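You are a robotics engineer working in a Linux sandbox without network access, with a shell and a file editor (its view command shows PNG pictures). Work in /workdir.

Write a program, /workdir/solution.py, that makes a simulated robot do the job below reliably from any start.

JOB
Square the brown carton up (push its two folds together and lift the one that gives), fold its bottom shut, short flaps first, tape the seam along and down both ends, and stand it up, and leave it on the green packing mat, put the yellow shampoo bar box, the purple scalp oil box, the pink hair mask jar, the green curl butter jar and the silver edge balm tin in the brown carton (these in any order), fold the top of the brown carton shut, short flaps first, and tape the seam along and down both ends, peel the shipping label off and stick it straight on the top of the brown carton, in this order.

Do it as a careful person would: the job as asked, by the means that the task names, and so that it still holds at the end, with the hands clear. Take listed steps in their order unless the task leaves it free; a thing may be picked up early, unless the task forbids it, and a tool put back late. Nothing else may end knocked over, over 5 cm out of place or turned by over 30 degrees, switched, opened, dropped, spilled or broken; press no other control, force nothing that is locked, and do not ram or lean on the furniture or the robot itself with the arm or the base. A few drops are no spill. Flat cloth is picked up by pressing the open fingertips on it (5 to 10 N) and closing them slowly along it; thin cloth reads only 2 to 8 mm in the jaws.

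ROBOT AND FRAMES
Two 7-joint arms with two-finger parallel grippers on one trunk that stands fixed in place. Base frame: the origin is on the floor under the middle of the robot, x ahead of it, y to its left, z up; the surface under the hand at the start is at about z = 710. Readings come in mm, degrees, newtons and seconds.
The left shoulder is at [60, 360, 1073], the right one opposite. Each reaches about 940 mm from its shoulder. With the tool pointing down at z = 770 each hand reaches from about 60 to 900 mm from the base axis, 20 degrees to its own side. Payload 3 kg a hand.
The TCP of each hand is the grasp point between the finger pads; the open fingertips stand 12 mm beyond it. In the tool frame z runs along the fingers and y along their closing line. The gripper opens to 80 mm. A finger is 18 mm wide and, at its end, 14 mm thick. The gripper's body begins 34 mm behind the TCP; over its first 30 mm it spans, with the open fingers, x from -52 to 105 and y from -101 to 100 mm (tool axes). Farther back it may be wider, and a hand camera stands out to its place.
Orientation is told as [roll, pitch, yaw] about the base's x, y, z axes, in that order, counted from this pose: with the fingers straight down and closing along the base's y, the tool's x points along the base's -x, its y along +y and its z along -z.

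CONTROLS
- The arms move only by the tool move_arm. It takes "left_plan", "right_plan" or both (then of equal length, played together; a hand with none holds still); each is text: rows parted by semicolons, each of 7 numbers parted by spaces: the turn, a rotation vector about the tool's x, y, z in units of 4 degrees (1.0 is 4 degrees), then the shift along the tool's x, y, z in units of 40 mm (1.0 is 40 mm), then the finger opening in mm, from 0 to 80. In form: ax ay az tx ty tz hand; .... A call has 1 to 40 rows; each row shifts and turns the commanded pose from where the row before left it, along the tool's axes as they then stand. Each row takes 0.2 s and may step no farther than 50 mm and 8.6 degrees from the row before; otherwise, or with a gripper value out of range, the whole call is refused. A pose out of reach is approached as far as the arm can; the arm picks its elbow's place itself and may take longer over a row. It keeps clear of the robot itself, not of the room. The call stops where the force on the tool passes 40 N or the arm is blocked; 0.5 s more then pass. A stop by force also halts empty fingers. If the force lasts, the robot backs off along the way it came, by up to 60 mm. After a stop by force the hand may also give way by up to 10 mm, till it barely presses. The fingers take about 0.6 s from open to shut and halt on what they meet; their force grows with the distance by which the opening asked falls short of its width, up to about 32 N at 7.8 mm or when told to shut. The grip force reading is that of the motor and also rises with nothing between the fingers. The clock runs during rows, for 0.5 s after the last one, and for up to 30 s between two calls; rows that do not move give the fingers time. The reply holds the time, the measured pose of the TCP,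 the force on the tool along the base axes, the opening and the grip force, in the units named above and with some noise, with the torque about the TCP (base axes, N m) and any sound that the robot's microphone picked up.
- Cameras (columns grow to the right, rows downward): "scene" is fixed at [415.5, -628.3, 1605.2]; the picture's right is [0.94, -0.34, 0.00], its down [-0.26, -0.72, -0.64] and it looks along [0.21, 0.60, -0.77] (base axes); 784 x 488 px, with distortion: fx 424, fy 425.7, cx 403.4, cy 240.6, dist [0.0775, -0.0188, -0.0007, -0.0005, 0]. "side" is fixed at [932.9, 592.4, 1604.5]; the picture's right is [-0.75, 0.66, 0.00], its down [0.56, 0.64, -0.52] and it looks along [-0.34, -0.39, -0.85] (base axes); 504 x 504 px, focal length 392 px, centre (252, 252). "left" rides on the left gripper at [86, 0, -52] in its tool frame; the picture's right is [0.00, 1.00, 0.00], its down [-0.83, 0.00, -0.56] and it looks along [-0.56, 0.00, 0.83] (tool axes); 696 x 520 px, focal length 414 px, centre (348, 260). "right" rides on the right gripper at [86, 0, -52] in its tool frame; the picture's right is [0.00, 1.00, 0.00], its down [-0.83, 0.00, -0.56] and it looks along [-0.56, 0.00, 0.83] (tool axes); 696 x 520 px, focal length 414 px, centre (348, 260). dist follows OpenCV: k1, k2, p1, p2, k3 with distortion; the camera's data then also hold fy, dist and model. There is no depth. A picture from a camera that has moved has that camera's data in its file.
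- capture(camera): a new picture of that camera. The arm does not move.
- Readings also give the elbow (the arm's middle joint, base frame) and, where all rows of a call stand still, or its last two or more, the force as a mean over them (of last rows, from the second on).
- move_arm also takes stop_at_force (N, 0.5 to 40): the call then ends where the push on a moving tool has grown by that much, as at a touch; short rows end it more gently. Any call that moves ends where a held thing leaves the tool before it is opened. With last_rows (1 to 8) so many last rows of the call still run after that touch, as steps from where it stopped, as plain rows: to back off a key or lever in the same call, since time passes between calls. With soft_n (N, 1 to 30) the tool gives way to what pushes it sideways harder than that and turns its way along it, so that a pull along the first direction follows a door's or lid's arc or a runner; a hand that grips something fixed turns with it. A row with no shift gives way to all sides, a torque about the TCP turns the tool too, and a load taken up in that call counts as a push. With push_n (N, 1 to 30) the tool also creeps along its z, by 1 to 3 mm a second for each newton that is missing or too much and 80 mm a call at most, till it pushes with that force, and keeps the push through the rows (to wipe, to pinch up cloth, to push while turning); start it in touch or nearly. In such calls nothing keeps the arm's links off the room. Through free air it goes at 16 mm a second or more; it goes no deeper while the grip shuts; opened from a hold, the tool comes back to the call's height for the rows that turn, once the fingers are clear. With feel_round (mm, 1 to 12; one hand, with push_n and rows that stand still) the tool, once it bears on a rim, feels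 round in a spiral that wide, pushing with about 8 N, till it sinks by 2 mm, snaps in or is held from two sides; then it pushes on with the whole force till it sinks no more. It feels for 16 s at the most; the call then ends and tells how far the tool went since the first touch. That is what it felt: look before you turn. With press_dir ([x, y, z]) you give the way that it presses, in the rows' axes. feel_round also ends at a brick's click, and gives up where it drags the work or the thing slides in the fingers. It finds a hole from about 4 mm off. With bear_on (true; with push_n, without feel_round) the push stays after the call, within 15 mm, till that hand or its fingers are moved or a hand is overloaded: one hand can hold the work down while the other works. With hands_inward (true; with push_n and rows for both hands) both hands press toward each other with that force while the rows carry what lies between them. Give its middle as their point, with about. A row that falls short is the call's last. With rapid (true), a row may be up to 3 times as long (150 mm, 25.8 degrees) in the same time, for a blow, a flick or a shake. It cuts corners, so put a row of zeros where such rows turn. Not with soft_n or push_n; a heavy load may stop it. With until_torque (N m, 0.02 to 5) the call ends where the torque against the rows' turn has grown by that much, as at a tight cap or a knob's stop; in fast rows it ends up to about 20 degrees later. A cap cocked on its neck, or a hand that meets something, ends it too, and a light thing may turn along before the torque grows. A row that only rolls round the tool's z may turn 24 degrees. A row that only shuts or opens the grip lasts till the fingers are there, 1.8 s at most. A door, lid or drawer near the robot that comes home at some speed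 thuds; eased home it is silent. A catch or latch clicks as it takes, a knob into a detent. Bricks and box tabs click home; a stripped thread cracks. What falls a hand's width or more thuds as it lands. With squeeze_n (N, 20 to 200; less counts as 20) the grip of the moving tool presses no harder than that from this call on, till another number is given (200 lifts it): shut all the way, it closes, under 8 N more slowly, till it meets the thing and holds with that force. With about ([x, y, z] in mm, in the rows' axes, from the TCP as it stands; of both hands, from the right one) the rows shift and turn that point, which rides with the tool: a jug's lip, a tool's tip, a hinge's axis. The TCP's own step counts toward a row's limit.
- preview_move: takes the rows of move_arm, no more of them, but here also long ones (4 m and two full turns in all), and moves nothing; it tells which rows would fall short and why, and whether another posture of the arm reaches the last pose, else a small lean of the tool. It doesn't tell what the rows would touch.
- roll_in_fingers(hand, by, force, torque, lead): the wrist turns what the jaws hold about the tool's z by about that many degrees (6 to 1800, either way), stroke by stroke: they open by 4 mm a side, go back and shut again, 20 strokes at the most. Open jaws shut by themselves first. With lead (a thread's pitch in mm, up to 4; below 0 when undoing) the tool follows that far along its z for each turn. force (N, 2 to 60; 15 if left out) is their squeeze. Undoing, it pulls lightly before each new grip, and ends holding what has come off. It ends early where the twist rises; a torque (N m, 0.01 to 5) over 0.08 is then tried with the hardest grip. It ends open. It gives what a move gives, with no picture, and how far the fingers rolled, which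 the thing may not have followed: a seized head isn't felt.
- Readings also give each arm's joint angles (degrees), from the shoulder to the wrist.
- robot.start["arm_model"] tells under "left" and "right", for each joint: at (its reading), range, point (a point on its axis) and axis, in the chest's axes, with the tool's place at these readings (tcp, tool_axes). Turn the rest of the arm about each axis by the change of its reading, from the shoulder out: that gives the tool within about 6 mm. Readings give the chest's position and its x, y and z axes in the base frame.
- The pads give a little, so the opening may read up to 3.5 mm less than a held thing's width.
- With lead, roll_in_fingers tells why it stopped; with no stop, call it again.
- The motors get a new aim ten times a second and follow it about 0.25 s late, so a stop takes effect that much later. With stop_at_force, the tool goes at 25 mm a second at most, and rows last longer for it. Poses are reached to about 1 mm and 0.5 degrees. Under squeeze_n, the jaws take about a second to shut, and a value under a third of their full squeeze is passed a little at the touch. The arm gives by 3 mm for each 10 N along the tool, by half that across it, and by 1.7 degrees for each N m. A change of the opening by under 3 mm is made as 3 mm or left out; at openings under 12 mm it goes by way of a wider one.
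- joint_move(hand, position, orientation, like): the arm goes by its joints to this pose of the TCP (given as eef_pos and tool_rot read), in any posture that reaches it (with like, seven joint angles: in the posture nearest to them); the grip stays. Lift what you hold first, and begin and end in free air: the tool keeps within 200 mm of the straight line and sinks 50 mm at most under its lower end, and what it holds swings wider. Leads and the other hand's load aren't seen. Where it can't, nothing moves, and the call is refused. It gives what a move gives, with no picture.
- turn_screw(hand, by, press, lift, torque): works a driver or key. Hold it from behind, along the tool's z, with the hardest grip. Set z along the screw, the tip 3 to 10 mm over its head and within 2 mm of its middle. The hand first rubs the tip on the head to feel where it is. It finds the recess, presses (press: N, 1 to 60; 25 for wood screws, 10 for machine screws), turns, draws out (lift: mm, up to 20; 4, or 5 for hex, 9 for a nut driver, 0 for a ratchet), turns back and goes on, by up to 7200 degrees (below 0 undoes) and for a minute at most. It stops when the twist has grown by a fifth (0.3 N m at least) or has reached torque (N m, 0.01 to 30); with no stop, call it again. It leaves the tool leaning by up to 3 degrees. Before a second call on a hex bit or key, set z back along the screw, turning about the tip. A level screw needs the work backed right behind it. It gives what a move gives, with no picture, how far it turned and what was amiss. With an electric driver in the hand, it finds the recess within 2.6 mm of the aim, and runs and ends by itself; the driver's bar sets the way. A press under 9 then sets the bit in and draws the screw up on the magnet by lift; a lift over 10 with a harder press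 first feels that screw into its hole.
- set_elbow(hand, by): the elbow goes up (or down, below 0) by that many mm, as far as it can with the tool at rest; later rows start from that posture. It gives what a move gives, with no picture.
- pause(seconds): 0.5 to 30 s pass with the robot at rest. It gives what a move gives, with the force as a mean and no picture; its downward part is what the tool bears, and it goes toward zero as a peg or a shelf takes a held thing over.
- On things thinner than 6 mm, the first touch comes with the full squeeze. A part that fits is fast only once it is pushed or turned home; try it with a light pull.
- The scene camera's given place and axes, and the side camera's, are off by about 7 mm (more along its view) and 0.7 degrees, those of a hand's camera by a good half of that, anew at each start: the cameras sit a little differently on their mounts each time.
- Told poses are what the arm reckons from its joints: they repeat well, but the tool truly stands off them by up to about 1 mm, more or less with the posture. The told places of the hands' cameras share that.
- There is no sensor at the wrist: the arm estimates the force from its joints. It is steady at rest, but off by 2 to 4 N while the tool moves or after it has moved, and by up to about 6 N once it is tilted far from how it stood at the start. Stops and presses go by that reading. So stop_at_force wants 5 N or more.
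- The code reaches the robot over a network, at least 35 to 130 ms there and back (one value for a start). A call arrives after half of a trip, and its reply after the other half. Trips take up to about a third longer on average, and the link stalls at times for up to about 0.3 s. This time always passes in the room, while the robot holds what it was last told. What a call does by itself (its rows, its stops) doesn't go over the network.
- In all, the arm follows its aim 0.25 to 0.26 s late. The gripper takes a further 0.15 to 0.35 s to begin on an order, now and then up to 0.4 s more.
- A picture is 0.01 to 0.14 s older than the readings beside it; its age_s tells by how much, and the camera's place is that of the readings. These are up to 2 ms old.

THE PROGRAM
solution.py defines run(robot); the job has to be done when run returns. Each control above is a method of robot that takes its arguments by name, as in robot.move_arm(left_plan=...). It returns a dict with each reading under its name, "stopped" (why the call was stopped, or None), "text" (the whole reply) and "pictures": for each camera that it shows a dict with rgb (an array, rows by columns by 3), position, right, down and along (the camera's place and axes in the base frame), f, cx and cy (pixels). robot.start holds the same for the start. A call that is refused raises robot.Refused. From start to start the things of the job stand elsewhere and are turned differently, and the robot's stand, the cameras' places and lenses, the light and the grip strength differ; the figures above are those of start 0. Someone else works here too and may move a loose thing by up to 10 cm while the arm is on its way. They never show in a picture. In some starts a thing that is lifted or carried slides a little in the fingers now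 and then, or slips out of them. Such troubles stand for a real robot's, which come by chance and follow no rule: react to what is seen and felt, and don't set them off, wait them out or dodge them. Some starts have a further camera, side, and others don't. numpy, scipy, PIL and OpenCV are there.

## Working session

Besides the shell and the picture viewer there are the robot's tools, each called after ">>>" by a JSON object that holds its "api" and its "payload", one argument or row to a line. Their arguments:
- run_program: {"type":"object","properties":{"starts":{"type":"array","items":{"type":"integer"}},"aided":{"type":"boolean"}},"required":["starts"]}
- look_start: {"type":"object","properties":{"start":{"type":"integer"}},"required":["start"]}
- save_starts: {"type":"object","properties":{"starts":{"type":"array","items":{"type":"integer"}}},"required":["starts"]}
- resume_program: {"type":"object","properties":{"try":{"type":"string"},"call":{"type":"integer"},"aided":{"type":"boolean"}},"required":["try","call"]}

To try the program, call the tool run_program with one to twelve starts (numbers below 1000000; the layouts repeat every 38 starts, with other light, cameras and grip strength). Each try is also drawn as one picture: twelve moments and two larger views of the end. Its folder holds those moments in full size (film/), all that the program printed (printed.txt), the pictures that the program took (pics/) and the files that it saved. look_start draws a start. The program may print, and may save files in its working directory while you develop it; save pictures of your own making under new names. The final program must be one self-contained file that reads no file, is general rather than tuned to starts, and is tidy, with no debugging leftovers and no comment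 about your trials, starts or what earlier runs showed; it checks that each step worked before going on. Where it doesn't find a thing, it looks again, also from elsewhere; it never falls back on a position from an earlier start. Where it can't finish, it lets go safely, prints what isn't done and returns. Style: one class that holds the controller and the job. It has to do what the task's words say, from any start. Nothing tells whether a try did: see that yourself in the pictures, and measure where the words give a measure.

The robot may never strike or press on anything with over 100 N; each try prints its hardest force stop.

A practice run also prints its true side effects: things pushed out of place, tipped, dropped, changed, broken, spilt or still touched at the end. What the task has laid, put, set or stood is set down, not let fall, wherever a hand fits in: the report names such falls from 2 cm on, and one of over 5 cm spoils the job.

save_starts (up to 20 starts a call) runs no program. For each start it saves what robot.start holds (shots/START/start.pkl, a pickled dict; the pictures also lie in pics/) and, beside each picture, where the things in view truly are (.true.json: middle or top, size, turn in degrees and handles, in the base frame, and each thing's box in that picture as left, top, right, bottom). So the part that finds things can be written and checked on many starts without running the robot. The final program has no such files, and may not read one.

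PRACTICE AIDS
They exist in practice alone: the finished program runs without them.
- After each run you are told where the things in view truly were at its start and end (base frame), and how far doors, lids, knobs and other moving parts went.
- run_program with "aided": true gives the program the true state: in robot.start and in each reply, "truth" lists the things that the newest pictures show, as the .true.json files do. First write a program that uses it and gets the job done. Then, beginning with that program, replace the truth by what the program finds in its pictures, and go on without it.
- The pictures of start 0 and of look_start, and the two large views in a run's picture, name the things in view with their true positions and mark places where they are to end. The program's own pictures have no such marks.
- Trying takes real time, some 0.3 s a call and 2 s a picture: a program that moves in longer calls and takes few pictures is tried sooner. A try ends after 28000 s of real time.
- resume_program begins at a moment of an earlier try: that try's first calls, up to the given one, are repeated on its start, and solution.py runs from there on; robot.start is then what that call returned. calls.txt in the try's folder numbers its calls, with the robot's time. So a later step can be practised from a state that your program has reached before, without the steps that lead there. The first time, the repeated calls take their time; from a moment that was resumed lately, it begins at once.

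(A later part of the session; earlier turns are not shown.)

View /workdir/v/ma.png

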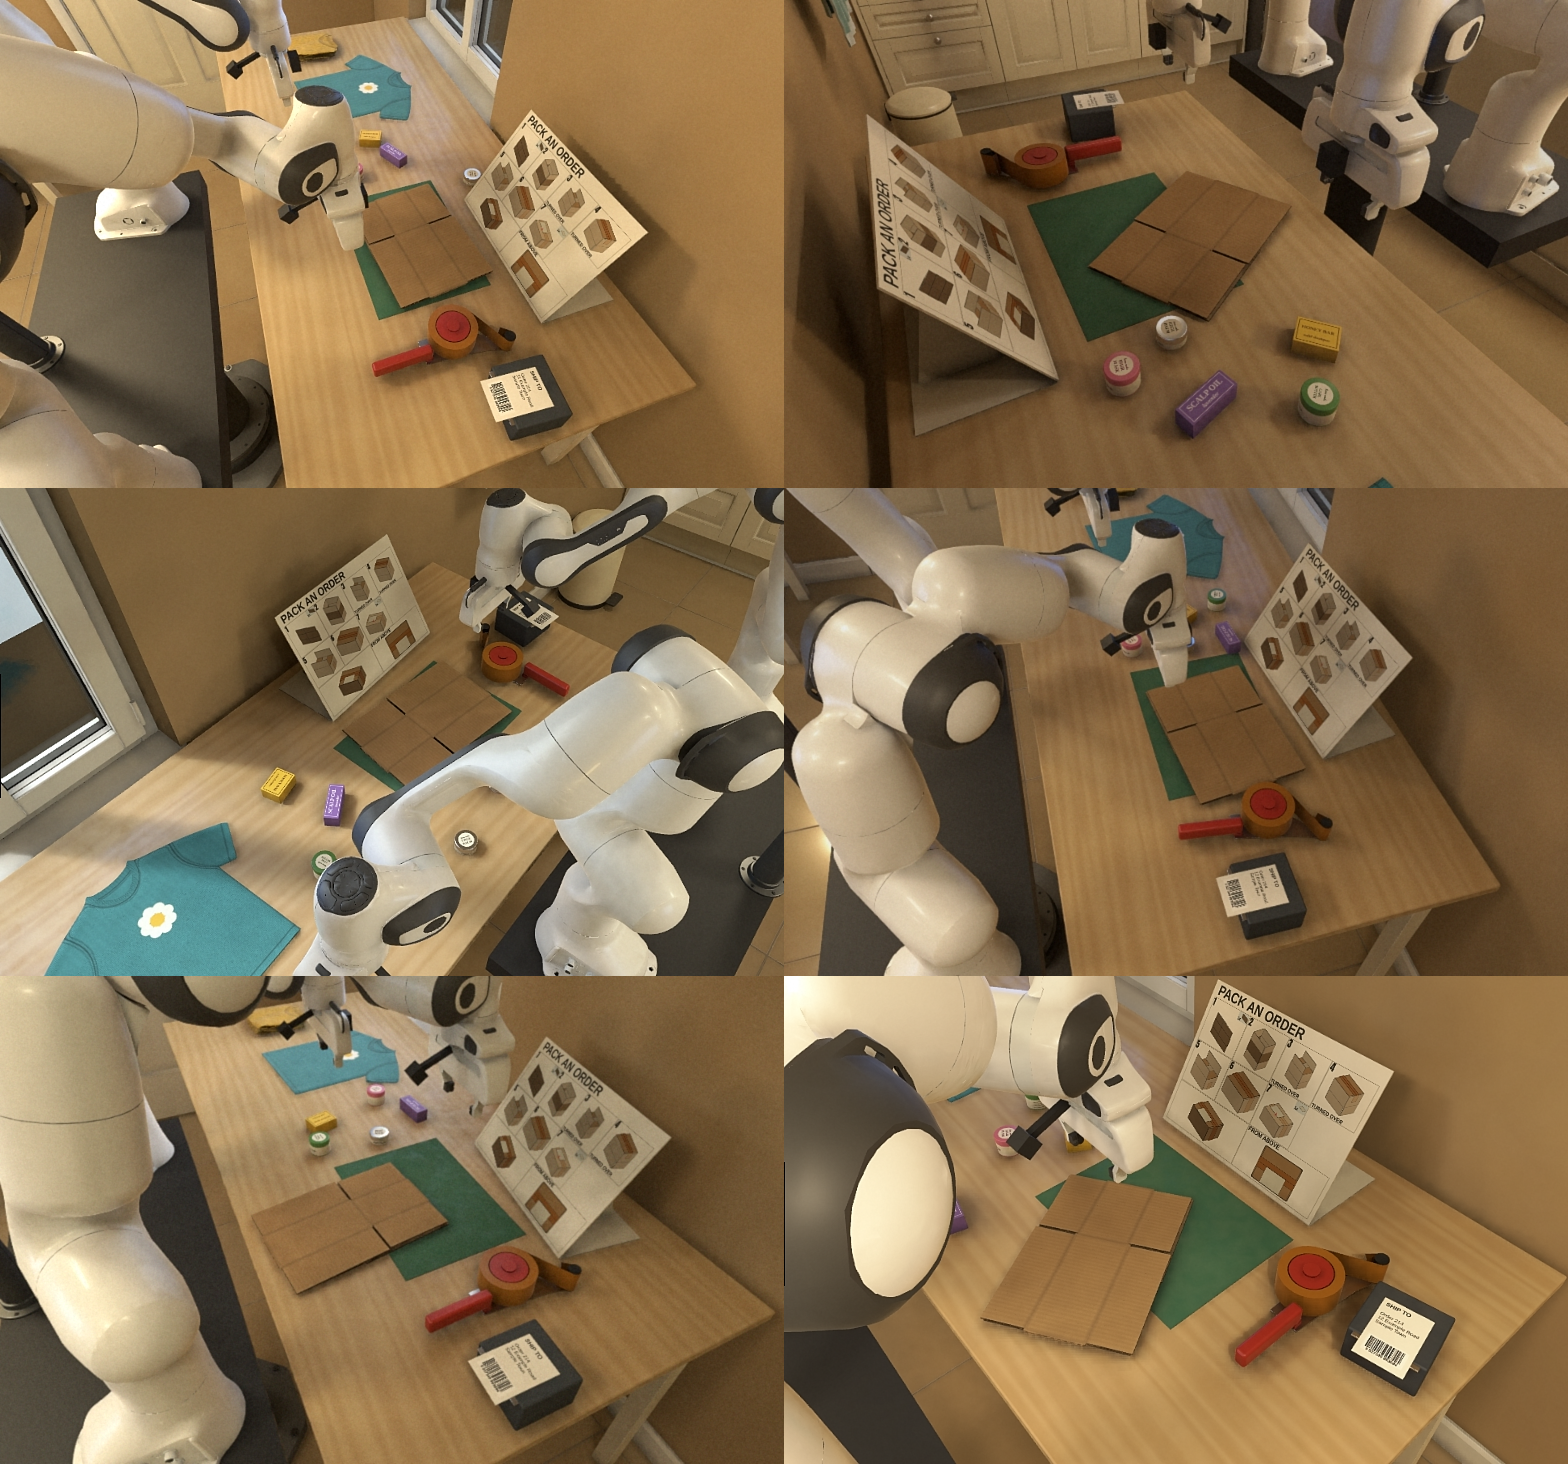

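View /workdir/v/z0.png

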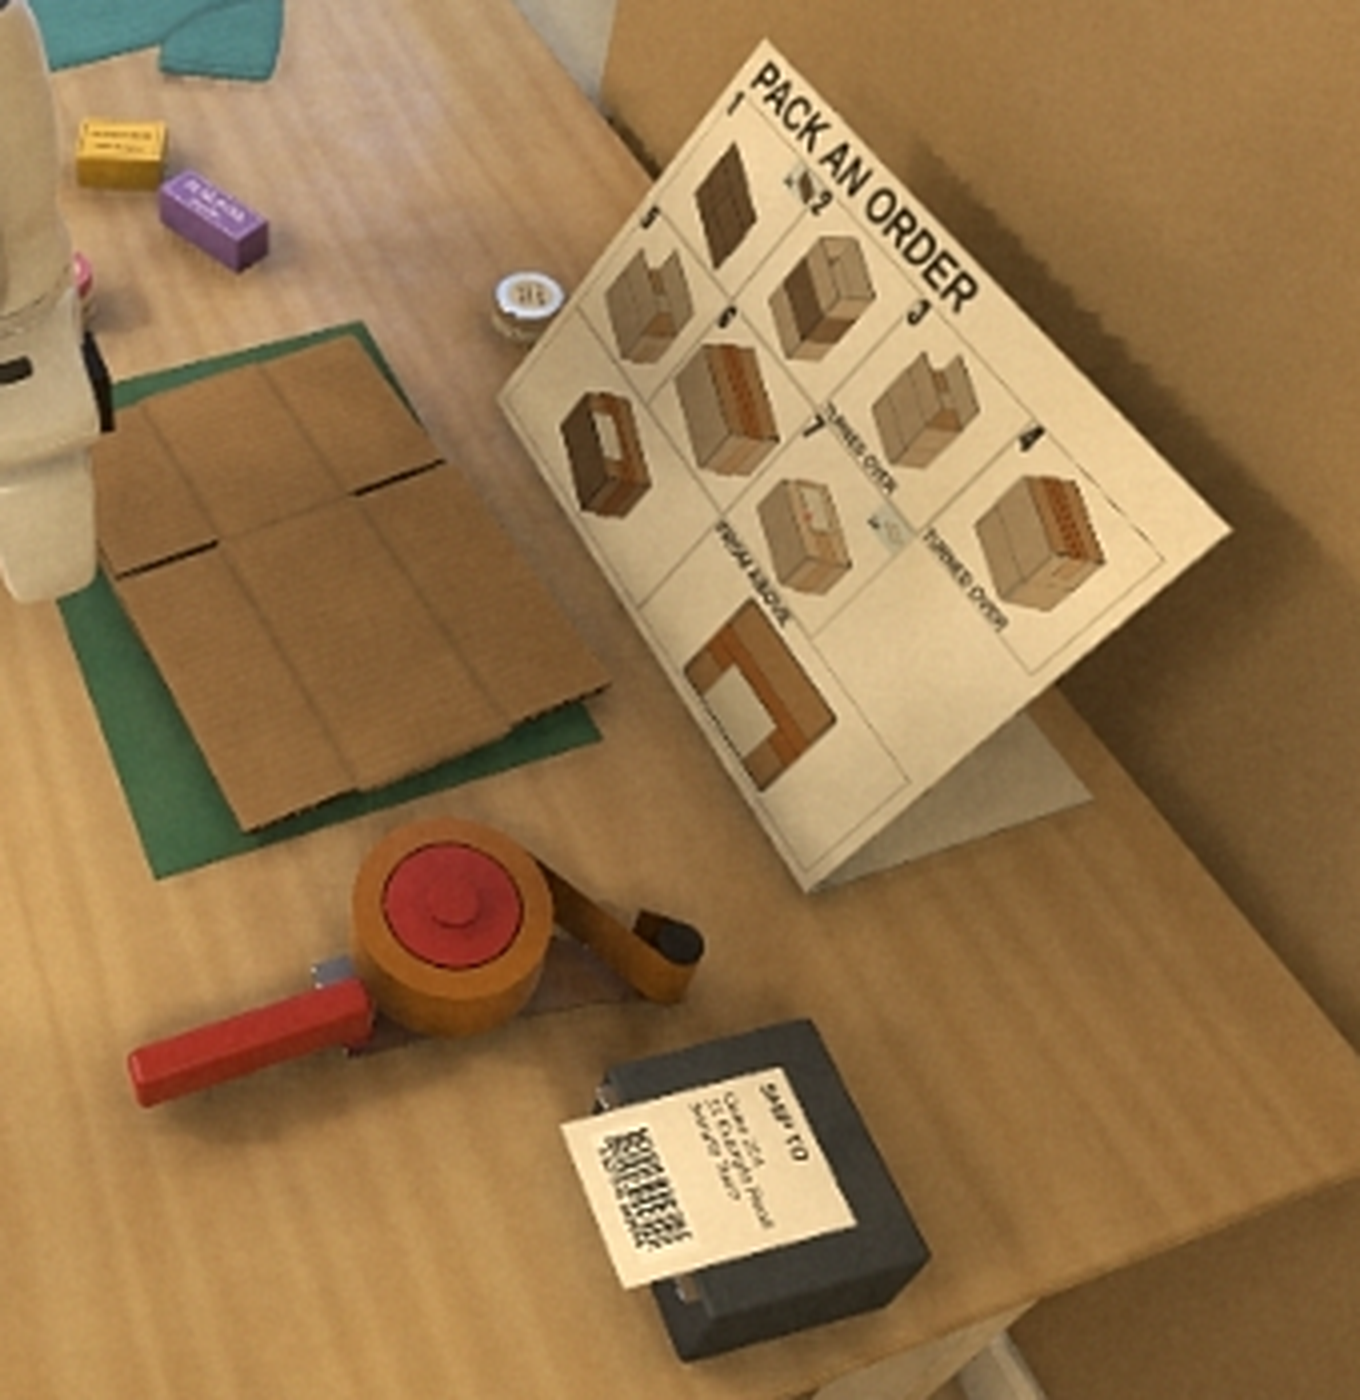

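```bash
cd /workdir; python3 -c "
import json,glob
seen={}
for s in range(38):
  for c in ('scene','left','right','side'):
    try: t=json.load(open(f'shots/{s}/pics/000_{c}.true.json'))['things']
    except Exception as e: print(s,c,'none'); continue
    for x in t:
        if x['name'] not in seen: seen[x['name']]=(s,c,x)
for k,v in seen.items(): print(v)
import pickle
for s in range(38):
    d=pickle.load(open(f'shots/{s}/start.pkl','rb'))
    print(s,list(d['pictures']),d['left_eef_pos'],d['right_eef_pos'],d['left_tool_rot'],d['right_tool_rot'],d['chest position'],d['pictures']['scene']['position'],d['arm_model']['left']['point'][0],d['arm_model']['left']['range'][6],d['arm_model']['right']['range'][6],d['pictures']['left']['f'])
"

```

```text
(0, 'scene', {'name': 'brown carton', 'centre': [675.0, 123.0, 714.0], 'size': [210.0, 101.0, 4.0], 'yaw': -85.0, 'tilt': 0, 'foot_top_z': [712.0, 715.0]})
(0, 'scene', {'name': 'green packing mat', 'top': [660.0, 55.0, 712.0], 'size': [400.0, 290.0], 'yaw': -90.0})
(0, 'scene', {'name': 'yellow shampoo bar box', 'centre': [687.0, 489.0, 725.0], 'size': [68.0, 50.0, 30.0], 'yaw': -23.0, 'tilt': 0, 'foot_top_z': [710.0, 740.0], 'box': [358, 130, 382, 147]})
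(0, 'scene', {'name': 'brown carton inside', 'top': [631.0, 119.0, 790.0], 'size': [198.0, 138.0], 'yaw': -85.0})
(0, 'scene', {'name': 'purple scalp oil box', 'centre': [729.0, 384.0, 727.0], 'size': [90.0, 34.0, 34.0], 'yaw': -65.0, 'tilt': 0, 'foot_top_z': [710.0, 744.0], 'box': [379, 142, 407, 168]})
(0, 'scene', {'name': 'pink hair mask jar', 'centre': [592.0, 341.0, 731.0], 'size': [52.0, 52.0, 42.0], 'yaw': 34.0, 'tilt': 0, 'foot_top_z': [710.0, 752.0], 'box': [359, 163, 363, 181]})
(0, 'scene', {'name': 'green curl butter jar', 'centre': [403.0, 332.0, 731.0], 'size': [52.0, 52.0, 42.0], 'yaw': 111.0, 'tilt': 0, 'foot_top_z': [710.0, 752.0]})
(0, 'scene', {'name': 'silver edge balm tin', 'centre': [920.0, 211.0, 724.0], 'size': [50.0, 50.0, 28.0], 'yaw': 70.0, 'tilt': 0, 'foot_top_z': [710.0, 738.0], 'box': [463, 168, 481, 186]})
(0, 'scene', {'name': 'shipping label', 'centre': [706.0, -417.0, 785.0], 'size': [76.0, 114.0, 0.0], 'yaw': -95.0, 'tilt': 0, 'foot_top_z': [784.0, 786.0], 'box': [480, 366, 554, 423]})
(0, 'scene', {'name': 'brown carton back bottom flap', 'centre': [600.0, -34.0, 723.0], 'handles': [[574.0, -71.0, 723.0]], 'moves': 'turns', 'axis': [0.09, -1.0, 0.0], 'pivot': [638.0, -31.0, 723.0], 'now': 0.0, 'shut_open': [90.0, 0.0], 'box': [368, 237, 430, 309]})
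(0, 'scene', {'name': 'brown carton right bottom flap', 'centre': [607.0, -64.0, 716.0], 'handles': [[575.0, -43.0, 716.0]], 'moves': 'turns', 'axis': [-0.09, 1.0, -0.03], 'pivot': [645.0, -60.0, 716.0], 'now': -0.0, 'shut_open': [90.0, 0.0], 'box': [402, 297, 430, 309]})
(0, 'scene', {'name': 'brown carton back wall', 'centre': [689.0, -26.0, 723.0], 'moves': 'turns', 'axis': [-1.0, -0.09, 0.0], 'pivot': [698.0, -130.0, 721.0], 'now': 178.0, 'shut_open': [90.0, 0.0], 'box': [394, 224, 467, 298]})
(0, 'scene', {'name': 'brown carton front bottom flap', 'centre': [586.0, 115.0, 714.0], 'handles': [[554.0, 146.0, 714.0]], 'moves': 'turns', 'axis': [-0.09, 1.0, 0.0], 'pivot': [624.0, 119.0, 714.0], 'now': 0.0, 'shut_open': [90.0, 0.0], 'box': [364, 235, 394, 264]})
(0, 'scene', {'name': 'brown carton right wall', 'centre': [692.0, -56.0, 716.0], 'moves': 'turns', 'axis': [-1.0, -0.09, 0.0], 'pivot': [685.0, 19.0, 715.0], 'now': 2.0, 'shut_open': [90.0, 0.0], 'box': [431, 284, 466, 298]})
(0, 'scene', {'name': 'brown carton left bottom flap', 'centre': [588.0, 146.0, 720.0], 'handles': [[560.0, 119.0, 721.0]], 'moves': 'turns', 'axis': [0.09, -1.0, 0.03], 'pivot': [626.0, 149.0, 720.0], 'now': 0.0, 'shut_open': [90.0, 0.0], 'box': [362, 201, 395, 245]})
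(0, 'scene', {'name': 'red tape gun', 'centre': [620.0, -250.0, 739.0], 'size': [307.0, 125.0, 58.0], 'yaw': 0.0, 'tilt': 0, 'foot_top_z': [710.0, 768.0], 'handles': [[526.0, -267.0, 739.0]], 'box': [372, 304, 516, 377]})
(1, 'scene', {'name': 'brown carton right top flap', 'centre': [592.0, 74.0, 716.0], 'handles': [[608.0, 49.0, 716.0]], 'moves': 'turns', 'axis': [-0.84, -0.54, 0.03], 'pivot': [571.0, 106.0, 716.0], 'now': -0.0, 'shut_open': [90.0, 0.0]})
(1, 'scene', {'name': 'brown carton back top flap', 'centre': [620.0, 87.0, 723.0], 'handles': [[636.0, 62.0, 723.0]], 'moves': 'turns', 'axis': [0.84, 0.54, 0.0], 'pivot': [599.0, 119.0, 723.0], 'now': 0.0, 'shut_open': [90.0, 0.0], 'box': [350, 171, 432, 232]})
(2, 'scene', {'name': 'brown carton left wall', 'centre': [641.0, 196.0, 720.0], 'moves': 'turns', 'axis': [-0.99, 0.13, 0.0], 'pivot': [631.0, 121.0, 721.0], 'now': 2.0, 'shut_open': [90.0, 0.0], 'box': [362, 227, 432, 283]})
(4, 'scene', {'name': 'brown carton left top flap', 'centre': [541.0, -116.0, 723.0], 'handles': [[544.0, -146.0, 723.0]], 'moves': 'turns', 'axis': [1.0, 0.1, 0.0], 'pivot': [537.0, -78.0, 723.0], 'now': 0.0, 'shut_open': [90.0, 0.0], 'box': [373, 225, 448, 272]})
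(4, 'scene', {'name': 'brown carton front top flap', 'centre': [512.0, -123.0, 715.0], 'handles': [[515.0, -152.0, 715.0]], 'moves': 'turns', 'axis': [-0.99, -0.1, -0.03], 'pivot': [508.0, -85.0, 715.0], 'now': 0.2, 'shut_open': [90.0, 0.0], 'box': [366, 246, 448, 288]})
(4, 'scene', {'name': 'carton leaflet', 'centre': [894.0, -138.0, 843.0], 'size': [420.0, 193.0, 265.0], 'yaw': -98.0, 'tilt': 0, 'foot_top_z': [710.0, 975.0], 'box': [474, 59, 674, 284]})
(11, 'scene', {'name': 'label feeder', 'centre': [667.0, -316.0, 747.0], 'size': [120.0, 118.0, 75.0], 'yaw': -88.0, 'tilt': 0, 'foot_top_z': [710.0, 785.0], 'box': [351, 54, 405, 108]})
0 ['scene', 'right', 'left', 'side'] [449.3, 367.3, 1016.5] [481.4, -56.3, 965.3] [0.0, 0.0, 0.0] [0.0, 0.1, 0.0] [0.0, 0.0, 1073.2] [ 415.5 -628.3 1605.2] [60.0, 360.0, 0.0] [-209.0, 119.0] [-209.0, 119.0] 414.2
1 ['scene', 'right', 'left', 'side'] [524.4, 452.9, 945.5] [573.7, 0.9, 966.2] [0.0, 0.0, 0.0] [0.0, 0.0, -0.1] [0.1, 0.1, 1072.7] [1005.3  906.4 1385.8] [60.0, 360.0, 0.0] [-209.0, 119.0] [-209.0, 119.0] 414.2
2 ['scene', 'right', 'left', 'side'] [254.5, 732.1, 1001.9] [556.1, -29.4, 1021.2] [0.0, 0.0, -0.1] [0.0, 0.0, 0.0] [-0.0, 0.1, 1073.0] [  -6.3  946.4 1962.9] [60.0, 360.0, 0.0] [-209.0, 119.0] [-209.0, 119.0] 414.2
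3 ['scene', 'right', 'left', 'side'] [447.2, 460.0, 1028.7] [485.1, 5.2, 1025.9] [0.0, 0.0, -0.1] [0.0, 0.0, -0.1] [0.0, -0.2, 1073.0] [ 303.1 -820.5 1863.6] [60.0, 360.0, 0.0] [-209.0, 119.0] [-209.0, 119.0] 414.2
4 ['scene', 'right', 'left', 'side'] [517.5, 245.9, 957.1] [628.8, -136.0, 1017.3] [0.0, 0.0, -0.1] [0.0, 0.0, -0.1] [-0.1, -0.2, 1073.0] [ 183.6 -786.9 1470.9] [60.0, 360.0, 0.0] [-209.0, 119.0] [-209.0, 119.0] 414.2
5 ['scene', 'right', 'left', 'side'] [506.6, 387.8, 960.4] [483.6, -41.6, 1028.7] [0.0, 0.1, 0.0] [0.0, 0.0, -0.1] [0.2, -0.1, 1072.8] [ 147.7 -601.1 1577.8] [60.0, 360.0, 0.0] [-209.0, 119.0] [-209.0, 119.0] 414.2
6 ['scene', 'right', 'left', 'side'] [572.6, 398.1, 1011.2] [651.5, -183.2, 1046.9] [0.0, 0.0, 0.0] [0.0, 0.0, 0.0] [0.0, 0.1, 1072.9] [ 279.8 -729.  1495.3] [60.0, 360.0, 0.0] [-209.0, 119.0] [-209.0, 119.0] 414.2
7 ['scene', 'right', 'left', 'side'] [439.6, 413.3, 972.8] [578.1, -1.7, 985.1] [-0.1, 0.1, 0.0] [0.0, 0.0, 0.1] [-0.2, -0.0, 1072.9] [ 451.4 -609.9 1485. ] [60.0, 360.0, 0.0] [-209.0, 119.0] [-209.0, 119.0] 414.2
8 ['scene', 'right', 'left', 'side'] [403.7, 521.8, 1055.3] [542.1, -1.1, 1013.8] [0.1, 0.0, -0.1] [0.0, 0.0, 0.0] [0.1, -0.1, 1072.9] [ 973.   837.2 1380.7] [60.0, 360.0, 0.0] [-209.0, 119.0] [-209.0, 119.0] 414.2
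9 ['scene', 'right', 'left', 'side'] [465.1, 484.7, 995.2] [674.4, -21.9, 1017.3] [0.0, 0.0, 0.0] [0.0, -0.1, 0.0] [-0.1, -0.0, 1072.9] [1000.1  694.2 1582.1] [60.0, 360.0, 0.0] [-209.0, 119.0] [-209.0, 119.0] 414.2
10 ['scene', 'right', 'left', 'side'] [502.3, 336.6, 1013.6] [583.8, -142.1, 1004.6] [0.0, -0.1, 0.0] [0.0, -0.1, -0.1] [0.1, -0.2, 1072.9] [ -42.   591.6 1419.9] [60.0, 360.0, 0.0] [-209.0, 119.0] [-209.0, 119.0] 414.2
11 ['scene', 'right', 'left', 'side'] [451.7, 377.3, 1033.0] [482.9, -48.3, 976.9] [-0.1, 0.0, 0.1] [0.0, 0.0, 0.0] [0.2, -0.1, 1073.1] [ 470.8  908.5 1429.6] [60.0, 360.0, 0.0] [-209.0, 119.0] [-209.0, 119.0] 414.2
12 ['scene', 'right', 'left', 'side'] [478.7, 350.3, 1033.6] [510.5, -104.5, 996.5] [0.0, 0.1, 0.0] [0.0, -0.1, -0.1] [0.0, -0.0, 1073.0] [  27.5  616.1 1383.5] [60.0, 360.0, 0.0] [-209.0, 119.0] [-209.0, 119.0] 414.2
13 ['scene', 'right', 'left', 'side'] [405.7, 425.5, 1011.8] [511.6, -57.5, 978.0] [0.0, 0.0, 0.0] [0.0, 0.0, 0.0] [0.0, 0.2, 1073.0] [ 878.4 -325.  1666.1] [60.0, 360.0, 0.0] [-209.0, 119.0] [-209.0, 119.0] 414.2
14 ['scene', 'right', 'left', 'side'] [521.5, 329.7, 980.4] [644.8, -149.0, 1044.0] [0.0, 0.0, -0.1] [0.0, 0.1, 0.1] [-0.0, 0.0, 1073.2] [1012.1  854.7 1914.8] [60.0, 360.0, 0.0] [-209.0, 119.0] [-209.0, 119.0] 414.2
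15 ['scene', 'right', 'left', 'side'] [465.3, 467.0, 948.1] [673.6, -17.0, 1003.5] [0.0, 0.0, 0.0] [0.0, 0.1, -0.1] [-0.0, 0.0, 1073.1] [1005.3  479.8 1602.9] [60.0, 360.0, 0.0] [-209.0, 119.0] [-209.0, 119.0] 414.2
16 ['scene', 'right', 'left', 'side'] [405.7, 342.4, 1021.2] [649.1, -132.7, 965.4] [0.0, 0.1, 0.0] [0.0, 0.0, 0.0] [0.1, 0.1, 1073.1] [ 380.3  752.5 1367.6] [60.0, 360.0, 0.0] [-209.0, 119.0] [-209.0, 119.0] 414.2
17 ['scene', 'right', 'left', 'side'] [475.6, 256.9, 1014.0] [616.8, -151.2, 1013.0] [0.0, 0.0, -0.1] [0.0, 0.0, 0.0] [-0.0, 0.0, 1072.8] [ 755.2  661.3 1551.2] [60.0, 360.0, 0.0] [-209.0, 119.0] [-209.0, 119.0] 414.2
18 ['scene', 'right', 'left', 'side'] [406.2, 351.6, 970.5] [596.4, -130.1, 1033.1] [-0.1, 0.0, 0.0] [0.0, 0.0, 0.0] [0.0, 0.0, 1073.0] [1006.8  506.2 1620. ] [60.0, 360.0, 0.0] [-209.0, 119.0] [-209.0, 119.0] 414.2
19 ['scene', 'right', 'left', 'side'] [455.7, 293.6, 959.7] [571.1, -136.4, 997.2] [0.0, -0.2, -0.2] [0.0, 0.0, 0.0] [0.3, -0.1, 1073.0] [ 123.6 -751.6 1392.9] [60.0, 360.0, 0.0] [-209.0, 119.0] [-209.0, 119.0] 414.2
20 ['scene', 'right', 'left', 'side'] [515.3, 365.6, 983.4] [675.0, -32.2, 1014.8] [0.0, 0.0, 0.0] [0.0, 0.0, 0.0] [-0.3, -0.0, 1072.9] [ 950.5  706.9 1601.5] [60.0, 360.0, 0.0] [-209.0, 119.0] [-209.0, 119.0] 414.2
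21 ['scene', 'right', 'left', 'side'] [552.2, 179.7, 1001.1] [638.4, -245.0, 973.1] [0.0, 0.0, 0.0] [0.0, 0.0, 0.0] [-0.0, -0.1, 1073.0] [ 209.  -809.  1438.6] [60.0, 360.0, 0.0] [-209.0, 119.0] [-209.0, 119.0] 414.2
22 ['scene', 'right', 'left', 'side'] [593.8, 319.1, 947.6] [481.1, -65.9, 1001.1] [0.1, 0.1, -0.1] [0.0, -0.2, 0.1] [0.0, -0.0, 1073.0] [ 281.1 -723.1 1573.9] [60.0, 360.0, 0.0] [-209.0, 119.0] [-209.0, 119.0] 414.2
23 ['scene', 'right', 'left', 'side'] [405.5, 438.3, 975.2] [618.3, -26.9, 1037.6] [0.0, 0.0, 0.0] [0.0, 0.0, 0.0] [0.0, -0.0, 1073.0] [ 154.3 -915.1 1517.1] [60.0, 360.0, 0.0] [-209.0, 119.0] [-209.0, 119.0] 414.2
24 ['scene', 'right', 'left', 'side'] [519.8, 282.7, 1026.9] [504.7, -118.6, 1012.1] [0.0, 0.1, -0.1] [0.0, 0.1, -0.1] [-0.0, 0.1, 1072.9] [ 123.7 -658.7 1509.1] [60.0, 360.0, 0.0] [-209.0, 119.0] [-209.0, 119.0] 414.2
25 ['scene', 'right', 'left', 'side'] [527.2, 300.0, 1051.3] [656.5, -134.9, 962.6] [0.0, 0.0, 0.0] [0.0, 0.0, -0.1] [-0.0, 0.0, 1073.0] [  80.4 -702.3 1481. ] [60.0, 360.0, 0.0] [-209.0, 119.0] [-209.0, 119.0] 414.2
26 ['scene', 'right', 'left', 'side'] [457.9, 388.1, 1004.9] [478.5, -76.8, 1025.3] [0.1, 0.0, 0.0] [-0.1, 0.0, 0.1] [0.0, -0.0, 1072.8] [ 773.7  755.1 1568.6] [60.0, 360.0, 0.0] [-209.0, 119.0] [-209.0, 119.0] 414.2
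27 ['scene', 'right', 'left', 'side'] [439.5, 484.2, 1020.4] [537.1, 21.9, 952.3] [-0.1, 0.0, 0.0] [0.0, -0.1, -0.1] [0.0, -0.1, 1072.9] [ 909.4 1103.1 1754.7] [60.0, 360.0, 0.0] [-209.0, 119.0] [-209.0, 119.0] 414.2
28 ['scene', 'right', 'left', 'side'] [526.2, 376.0, 1046.9] [546.9, -95.8, 949.8] [0.0, 0.0, 0.0] [0.0, 0.0, -0.1] [-0.0, 0.2, 1073.0] [ 890.3  616.6 1570.4] [60.0, 360.0, 0.0] [-209.0, 119.0] [-209.0, 119.0] 414.2
29 ['scene', 'right', 'left', 'side'] [529.7, 388.7, 1006.3] [596.4, -163.9, 950.8] [0.0, 0.0, 0.0] [0.0, 0.0, -0.1] [-0.1, 0.0, 1073.0] [ 635.4  806.1 1405.2] [60.0, 360.0, 0.0] [-209.0, 119.0] [-209.0, 119.0] 414.2
30 ['scene', 'right', 'left', 'side'] [338.1, 674.9, 949.7] [662.8, -155.4, 1036.3] [0.0, 0.0, 0.0] [0.0, 0.0, 0.0] [-0.0, 0.0, 1073.0] [ 429.5 -791.5 1555.3] [60.0, 360.0, 0.0] [-209.0, 119.0] [-209.0, 119.0] 414.2
31 ['scene', 'right', 'left', 'side'] [405.1, 367.3, 1025.3] [483.4, -37.5, 1018.9] [0.0, -0.1, 0.0] [-0.1, 0.1, 0.0] [-0.0, 0.1, 1072.9] [ 758.   655.7 1591. ] [60.0, 360.0, 0.0] [-209.0, 119.0] [-209.0, 119.0] 414.2
32 ['scene', 'right', 'left', 'side'] [458.1, 262.7, 1036.2] [502.3, -152.9, 1033.7] [0.0, 0.0, -0.1] [0.0, 0.0, 0.0] [-0.2, -0.0, 1073.1] [ 273.7 -768.5 1477. ] [60.0, 360.0, 0.0] [-209.0, 119.0] [-209.0, 119.0] 414.2
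33 ['scene', 'right', 'left', 'side'] [484.4, 377.6, 1012.3] [408.2, -45.1, 1048.2] [0.0, 0.0, 0.0] [0.0, 0.0, 0.0] [0.0, 0.0, 1073.0] [ 229.5 -759.  1360.7] [60.0, 360.0, 0.0] [-209.0, 119.0] [-209.0, 119.0] 414.2
34 ['scene', 'right', 'left', 'side'] [514.0, 432.1, 971.6] [616.7, -112.7, 982.6] [0.0, 0.0, 0.0] [0.0, 0.0, 0.0] [0.1, 0.0, 1073.0] [ 684.4  602.6 1620.2] [60.0, 360.0, 0.0] [-209.0, 119.0] [-209.0, 119.0] 414.2
35 ['scene', 'right', 'left', 'side'] [502.6, 381.3, 1040.1] [560.3, -181.6, 968.1] [0.0, 0.0, 0.0] [0.0, 0.0, 0.0] [-0.0, 0.1, 1073.0] [  196.7 -1364.4  1919.6] [60.0, 360.0, 0.0] [-209.0, 119.0] [-209.0, 119.0] 414.2
36 ['scene', 'right', 'left', 'side'] [437.3, 350.6, 1007.8] [407.4, -51.3, 1048.8] [0.0, 0.0, 0.0] [0.0, 0.0, 0.0] [-0.1, -0.1, 1073.1] [ 835.  -463.7 1625.2] [60.0, 360.0, 0.0] [-209.0, 119.0] [-209.0, 119.0] 414.2
37 ['scene', 'right', 'left', 'side'] [537.8, 310.5, 978.7] [584.5, -245.4, 1020.1] [0.0, 0.0, 0.0] [0.0, -0.1, -0.1] [-0.0, -0.1, 1073.2] [1027.8  511.7 1593. ] [60.0, 360.0, 0.0] [-209.0, 119.0] [-209.0, 119.0] 414.2
```

```bash
mkdir -p /workdir/dev; cd /workdir; cat > dev/base0.py <<'EOF'
import time, json, pickle
import numpy as np
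from scipy.spatial.transform import Rotation as Rot
import cv2

DOWN = np.diag([-1.0, 1.0, -1.0])
def rx(a): return Rot.from_euler('x', a, degrees=True).as_matrix()
def ry(a): return Rot.from_euler('y', a, degrees=True).as_matrix()
def rz(a): return Rot.from_euler('z', a, degrees=True).as_matrix()
def pose(p, R):
    T = np.eye(4); T[:3, :3] = R; T[:3, 3] = p; return T
def unit(v):
    v = np.asarray(v, float); return v / np.linalg.norm(v)
def rpy(r, p, y): return rz(y) @ ry(p) @ rx(r) @ DOWN
CAM = pose([86, 0, -52], np.array([[0, 1, 0], [-0.8271, 0, -0.5621], [-0.5621, 0, 0.8271]]).T)

class B:
    def __init__(s, robot):
        s.robot = robot; s.r = robot.start; s.n = 0
        s.grip = {h: 80.0 for h in ('left', 'right')}
        s.cmd = {h: s.meas(h) for h in ('left', 'right')}
        s.t0 = time.time()
    def meas(s, h):
        return pose(s.r[h + '_eef_pos'], rpy(*s.r[h + '_tool_rot']))
    def rows(s, T0, T1, n, g):
        out = []
        rv = Rot.from_matrix(T0[:3, :3].T @ T1[:3, :3]).as_rotvec()
        prev = T0
        for i in range(1, n + 1):
            T = pose(T0[:3, 3] + (T1[:3, 3] - T0[:3, 3]) * i / n, T0[:3, :3] @ Rot.from_rotvec(rv * i / n).as_matrix())
            d = np.linalg.inv(prev) @ T
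            out.append(list(np.degrees(Rot.from_matrix(d[:3, :3]).as_rotvec()) / 4) + list(d[:3, 3] / 40) + [g])
            prev = T
        return out
    def go(s, left=None, right=None, gl=None, gr=None, step=40, astep=8, nmin=1, hold=0, **kw):
        tg = {h: T for h, T in (('left', left), ('right', right)) if T is not None}
        if gl is not None: s.grip['left'] = gl; tg.setdefault('left', s.cmd['left'])
        if gr is not None: s.grip['right'] = gr; tg.setdefault('right', s.cmd['right'])
        n = nmin
        for h, T in tg.items():
            n = max(n, int(np.ceil(np.linalg.norm(T[:3, 3] - s.cmd[h][:3, 3]) / step)),
                    int(np.ceil(np.degrees(Rot.from_matrix(s.cmd[h][:3, :3].T @ T[:3, :3]).magnitude()) / astep)))
        plans = {h: s.rows(s.cmd[h], T, n, s.grip[h]) + [[0] * 6 + [s.grip[h]]] * hold for h, T in tg.items()}
        n += hold
        for k in range(0, n, 40):
            a = {h + '_plan': '; '.join(' '.join('%.5f' % v for v in r) for r in p[k:k + 40]) for h, p in plans.items()}
            t = time.time()
            s.r = s.robot.move_arm(**a, **kw)
            if s.r['stopped']: break
        for h, T in tg.items():
            s.cmd[h] = s.meas(h) if s.r['stopped'] else T
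            M = s.meas(h)
            print('go', h, np.round(T[:3, 3], 1), 'err', np.round(M[:3, 3] - T[:3, 3], 1), 'a%.1f' % np.degrees(Rot.from_matrix(M[:3, :3].T @ T[:3, :3]).magnitude()), 'F', s.r[h + '_force'], 'op', s.r[h + '_opening'], 'q', np.round(s.r[h + '_joint angles']).astype(int), s.r['stopped'] or '', 'real %.1f' % (time.time() - t), 't', s.r['time_s'])
        return s.r
    def view(s, eye, at, yaw):
        a = unit(np.array(at, float) - eye)
        r = rz(yaw) @ [0, 1, 0]; r = unit(r - a * (r @ a))
        return pose(eye, np.array([r, np.cross(a, r), a]).T) @ np.linalg.inv(CAM)
    def snap(s, cam, name):
        t = time.time()
        r = s.robot.capture(camera=cam)
        p = r['pictures'][cam]
        cv2.imwrite(name + '.png', np.asarray(p['rgb'])[:, :, ::-1])
        pickle.dump({'pic': {k: p[k] for k in p}, 'truth': r.get('truth')}, open(name + '.pkl', 'wb'))
        print('snap', name, 'real %.1f' % (time.time() - t))
        return r
EOF
cat > dev/e1.py <<'EOF'
def run(robot):
    b = B(robot)
    print(type(robot), [a for a in dir(robot) if not a.startswith('_')])
    print(robot.start.keys())
    b.go(left=pose([400, 500, 1050], DOWN))
    print(b.r['text']); print(b.r.keys(), type(b.r['pictures']), list(b.r['pictures']))
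    b.go(right=b.view([680, -20, 1010], [930, -30, 843], 0)); b.snap('right', 'leaf')
    b.go(right=b.view([760, 70, 990], [950, 60, 880], 0)); b.snap('right', 'leaf1')
    b.go(right=b.view([760, -130, 990], [950, -140, 880], 0)); b.snap('right', 'leaf2')
    b.go(right=b.view([620, -250, 1050], [620.1, -250, 739], 0)); b.snap('right', 'gun_top')
    b.go(right=b.view([730, -240, 930], [730.1, -240, 739], 0)); b.snap('right', 'gun_tip')
    b.go(right=b.view([620, -420, 1000], [706, -417, 785], 0)); b.snap('right', 'label')
    b.go(right=b.view([520, -420, 900], [680, -417, 770], 0)); b.snap('right', 'label2')
    b.go(right=b.view([660, 40, 1150], [660.1, 40, 720], 0)); b.snap('right', 'carton')
    b.go(right=b.view([400, 40, 880], [560, 40, 720], 0)); b.snap('right', 'carton2')
    b.go(right=b.view([560, -100, 1000], [700, -240, 740], -45))
    b.go(right=b.view([730, -80, 900], [730, -240, 740], -90)); b.snap('right', 'gun_side')
EOF
cat dev/base0.py dev/e1.py > solution.py
```

```text
(no output)
```

>>> {"api": "run_program", "payload": {
  "starts": [0],
  "aided": true
}}

```text
start 0: the program ran to its end; ended at 27 s after 22 calls; force stops 0; side effects: none; picture: runs/003_start0/film.png
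truly, at the start (base frame, mm): brown carton middle [675.0, 123.0, 714.0], turned -85.0 degrees; green packing mat top [660.0, 55.0, 712.0], turned -90.0 degrees; yellow shampoo bar box middle [687.0, 489.0, 725.0], turned -23.0 degrees; brown carton inside top [631.0, 119.0, 790.0], turned -85.0 degrees; purple scalp oil box middle [729.0, 384.0, 727.0], turned -65.0 degrees; pink hair mask jar middle [592.0, 341.0, 731.0], turned 34.0 degrees; green curl butter jar middle [403.0, 332.0, 731.0], turned 111.0 degrees; silver edge balm tin middle [920.0, 211.0, 724.0], turned 70.0 degrees; shipping label middle [706.0, -417.0, 785.0], turned -95.0 degrees; brown carton back bottom flap middle [600.0, -34.0, 723.0], turned to 0.0 degrees (shut 90.0, open 0.0); brown carton right bottom flap middle [607.0, -64.0, 716.0], turned to -0.0 degrees (shut 90.0, open 0.0); brown carton back wall middle [689.0, -26.0, 723.0], turned to 178.0 degrees (shut 90.0, open 0.0); brown carton front bottom flap middle [586.0, 115.0, 714.0], turned to 0.0 degrees (shut 90.0, open 0.0); brown carton right wall middle [692.0, -56.0, 716.0], turned to 2.0 degrees (shut 90.0, open 0.0); brown carton left bottom flap middle [588.0, 146.0, 720.0], turned to 0.0 degrees (shut 90.0, open 0.0); red tape gun middle [620.0, -250.0, 739.0], turned 0.0 degrees
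truly, at the end (base frame, mm): brown carton middle [675.0, 123.0, 714.0], turned -85.0 degrees; green packing mat top [660.0, 55.0, 712.0], turned -90.0 degrees; yellow shampoo bar box middle [687.0, 489.0, 725.0], turned -23.0 degrees; brown carton inside top [631.0, 119.0, 790.0], turned -85.0 degrees; purple scalp oil box middle [729.0, 384.0, 727.0], turned -65.0 degrees; pink hair mask jar middle [592.0, 341.0, 731.0], turned 34.0 degrees; green curl butter jar middle [403.0, 332.0, 731.0], turned 111.0 degrees; silver edge balm tin middle [920.0, 211.0, 724.0], turned 70.0 degrees; shipping label middle [706.0, -417.0, 785.0], turned -95.0 degrees; red tape gun middle [620.0, -250.0, 739.0], turned 0.0 degrees; label feeder middle [731.0, -419.0, 747.0], turned -95.0 degrees; brown carton right bottom flap middle [607.0, -64.0, 716.0], turned to -0.0 degrees (shut 90.0, open 0.0); brown carton back wall middle [689.0, -26.0, 723.0], turned to 178.0 degrees (shut 90.0, open 0.0); brown carton back bottom flap middle [600.0, -34.0, 723.0], turned to 0.0 degrees (shut 90.0, open 0.0); brown carton back top flap middle [777.0, -18.0, 723.0], turned to 0.0 degrees (shut 90.0, open 0.0); carton leaflet middle [959.0, -68.0, 843.0], turned -90.0 degrees
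truly, parts that move: brown carton back bottom flap turns from 90 (shut) to 0 (open) degrees: 0 at the start, 0 to 0 on the way, 0 at the end; brown carton right bottom flap turns from 90 (shut) to 0 (open) degrees: -0 at the start, -0 to -0 on the way, -0 at the end; brown carton back wall turns from 90 (shut) to 0 (open) degrees: 178 at the start, 178 to 178 on the way, 178 at the end; brown carton front bottom flap turns from 90 (shut) to 0 (open) degrees: 0 at the start, 0 to 0 on the way, 0 at the end; brown carton right wall turns from 90 (shut) to 0 (open) degrees: 2 at the start, 2 to 2 on the way, 2 at the end; brown carton left bottom flap turns from 90 (shut) to 0 (open) degrees: 0 at the start, 0 to 0 on the way, 0 at the end; brown carton back top flap turns from 90 (shut) to 0 (open) degrees: 0 at the start, 0 to 0 on the way, 0 at the end; brown carton right top flap turns from 90 (shut) to 0 (open) degrees: -0 at the start, -0 to -0 on the way, -0 at the end
0, 0.4, 0.8]
right_moment: [-0.08, 0.0, -0.02]
right_opening: 80.1
right_grasp_force: 0.0
right_joint angles: [30.9, 3.3, 4.9, 131.4, -0.4, 45.4, 36.0]
right_elbow: [142.1, -301.7, 1383.9]
left joints allow a turn about the tool's z of: [240.0, -190.0]
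chest position: [0.1, 0.0, 1073.2]
chest axes: [[1.0, 0.0, -0.0001], [0.0, 1.0, 0.0], [0.0001, 0.0, 1.0]]
dict_keys(['stopped', 'text', 'time_s', 'left_eef_pos', 'left_tool_rot', 'left_force', 'left_moment', 'left_opening', 'left_grasp_force', 'left_joint angles', 'left_elbow', 'right_eef_pos', 'right_tool_rot', 'right_force', 'right_moment', 'right_opening', 'right_grasp_force', 'right_joint angles', 'right_elbow', "left joints allow a turn about the tool's z of", 'chest position', 'chest axes', 'truth', 'pictures']) <class 'dict'> []
go right [779.2 -23.  994.1] err [-0.8  0.3  0.7] a0.3 F [-0.9, 0.5, 0.3] op 80.1 q [ 28  40  -2  77 -14  45  37]  real 2.5 t 3.6
snap leaf real 1.3
go right [860.   65.8 980.5] err [-26.  -27.6   3.9] a1.3 F [-1.2, -1.4, 0.8] op 80.1 q [ 30  70  -3  27 -12  64  35]  real 2.1 t 5.3
snap leaf1 real 1.7
go right [ 860.  -134.2  980.5] err [-25.5 -28.2   3.7] a1.2 F [-0.9, -0.1, -1.1] op 80.1 q [ 10  40   7  81 -20  38  30]  real 2.5 t 7.7
snap leaf2 real 1.2
go right [ 661.9 -250.   958.7] err [-24.9 -28.7   8.3] a1.0 F [0.2, 0.6, -1.2] op 80.1 q [-3 36 12 82 -2 98 10]  real 2.4 t 10.2
snap gun_top real 1.2
go right [ 771.9 -240.   838.7] err [-45.5 -29.6  24.4] a1.2 F [0.4, 1.1, -0.3] op 80.1 q [  4  75  10  26  -4 114   8]  real 2.4 t 12.3
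snap gun_tip real 1.1
go right [ 692.8 -418.8  930.8] err [-43.2 -30.1  25.9] a1.0 F [-0.7, 0.9, -2.5] op 80.1 q [-13  23   6 103  -3  68  -7]  real 2.5 t 14.7
snap label real 1.3
go right [ 617.3 -418.7  874.9] err [-44.5 -29.8  27.1] a0.8 F [-0.7, -0.6, -1.5] op 80.1 q [-18   8   9 144  10  14 -20]  real 1.7 t 16.3
snap label2 real 1.9
go right [ 701.9   40.  1058.7] err [-51.2 -75.6   8.3] a4.4 F [-1.2, 0.3, -1.8] op 80.1 q [ 18  56  18  32   0 119  32]  real 4.7 t 19.8
snap carton real 1.3
go right [494.2  40.  845. ] err [-35.7 -76.9  -5.9] a4.2 F [0.3, -3.0, -0.8] op 80.1 q [ 29  17   7 139 -43  15  77]  real 2.8 t 22.6
snap carton2 real 1.8
go right [ 622.7 -162.7  952.7] err [-43.4 -76.2   3.3] a4.1 F [-0.4, 1.3, -1.3] op 80.1 q [  8   4   6 133  -6  37  63]  real 2.2 t 24.8
go right [ 730.  -174.2  865. ] err [-37.8 -75.4  10.2] a3.8 F [0.0, -0.4, -1.6] op 80.1 q [ 16  30  -4 108 -14  42 112]  real 1.9 t 26.6
snap gun_side real 1.5
```

```bash
cd /workdir; ls runs/003_start0 runs/003_start0/*/ | head -80; head -20 runs/003_start0/printed.txt; head -5 runs/003_start0/calls.txt | cut -c1-300
cat > dev/mont.py <<'EOF'
import sys
from PIL import Image, ImageDraw
# usage: mont.py out cols scale rot files...
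out,cols,scale,rot=sys.argv[1],int(sys.argv[2]),float(sys.argv[3]),int(sys.argv[4])
ims=[]
for f in sys.argv[5:]:
    im=Image.open(f).convert('RGB')
    if rot: im=im.rotate(rot,expand=True)
    im=im.resize((int(im.width*scale),int(im.height*scale)),Image.LANCZOS)
    ImageDraw.Draw(im).text((4,4),f.split('/')[-1],fill=(0,255,255))
    ims.append(im)
w=max(i.width for i in ims);h=max(i.height for i in ims)
W=Image.new('RGB',(w*cols,h*((len(ims)+cols-1)//cols)))
for i,im in enumerate(ims): W.paste(im,((i%cols)*w,(i//cols)*h))
W.save(out)
EOF
R=runs/003_start0; python3 dev/mont.py v/a.png 2 1.1 180 $R/leaf.png $R/leaf1.png $R/leaf2.png $R/carton2.png;  python3 dev/mont.py v/b.png 2 1.1 180 $R/gun_top.png $R/gun_tip.png $R/label.png $R/label2.png $R/gun_side.png $R/carton.png
```

```text
runs/003_start0:
calls.txt
carton.pkl
carton.png
carton2.pkl
carton2.png
film
film.png
gun_side.pkl
gun_side.png
gun_tip.pkl
gun_tip.png
gun_top.pkl
gun_top.png
label.pkl
label.png
label2.pkl
label2.png
leaf.pkl
leaf.png
leaf1.pkl
leaf1.png
leaf2.pkl
leaf2.png
pics
printed.txt
solution.py

runs/003_start0/film/:
00_0s.png
01_0s.png
02_5s.png
03_5s.png
04_10s.png
05_10s.png
06_16s.png
07_16s.png
08_23s.png
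09_23s.png
10_27s.png
11_27s.png

runs/003_start0/pics/:
000_left.json
000_left.png
000_right.json
000_right.png
000_scene.json
000_scene.png
000_side.json
000_side.png
003_right.json
003_right.png
006_right.json
006_right.png
008_right.json
008_right.png
010_right.json
010_right.png
013_right.json
013_right.png
015_right.json
015_right.png
018_right.json
018_right.png
020_right.json
020_right.png
023_right.json
023_right.png
026_right.json
026_right.png
<class '__main__.Robot'> ['Refused', 'start']
dict_keys(['stopped', 'text', 'time_s', 'left_eef_pos', 'left_tool_rot', 'left_force', 'left_moment', 'left_opening', 'left_grasp_force', 'left_joint angles', 'left_elbow', 'right_eef_pos', 'right_tool_rot', 'right_force', 'right_moment', 'right_opening', 'right_grasp_force', 'right_joint angles', 'right_elbow', 'chest position', 'chest axes', 'truth', 'pictures', 'arm_model'])
go left [ 400.  500. 1050.] err [-0.7  0.3  0.5] a0.2 F [0.1, 0.1, 0.1] op 80.1 q [-13 -31  -9 152  -5  59 -18]  real 1.6 t 1.4
time_s: 1.4
left_eef_pos: [399.3, 500.3, 1050.5]
left_tool_rot: [-0.2, -0.1, -0.1]
left_force: [0.1, 0.1, 0.1]
left_moment: [-0.06, -0.15, 0.17]
left_opening: 80.1
left_grasp_force: 0.0
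left_joint angles: [-12.9, -31.4, -9.3, 152.2, -5.4, 58.9, -18.1]
left_elbow: [-36.2, 352.0, 1384.8]
right_eef_pos: [481.4, -56.3, 965.2]
right_tool_rot: [0.0, 0.1, 0.0]
right_force: [0.0, 0.4, 0.8]
right_moment: [-0.08, 0.0, -0.02]
right_opening: 80.1
right_grasp_force: 0.0
right_joint angles: [30.9, 3.3, 4.9, 131.4, -0.4, 45.4, 36.0]
right_elbow: [142.1, -301.7, 1383.9]
1 1.4 s move_arm
2 3.6 s move_arm
3 3.8 s capture
4 5.3 s move_arm
5 5.4 s capture
```

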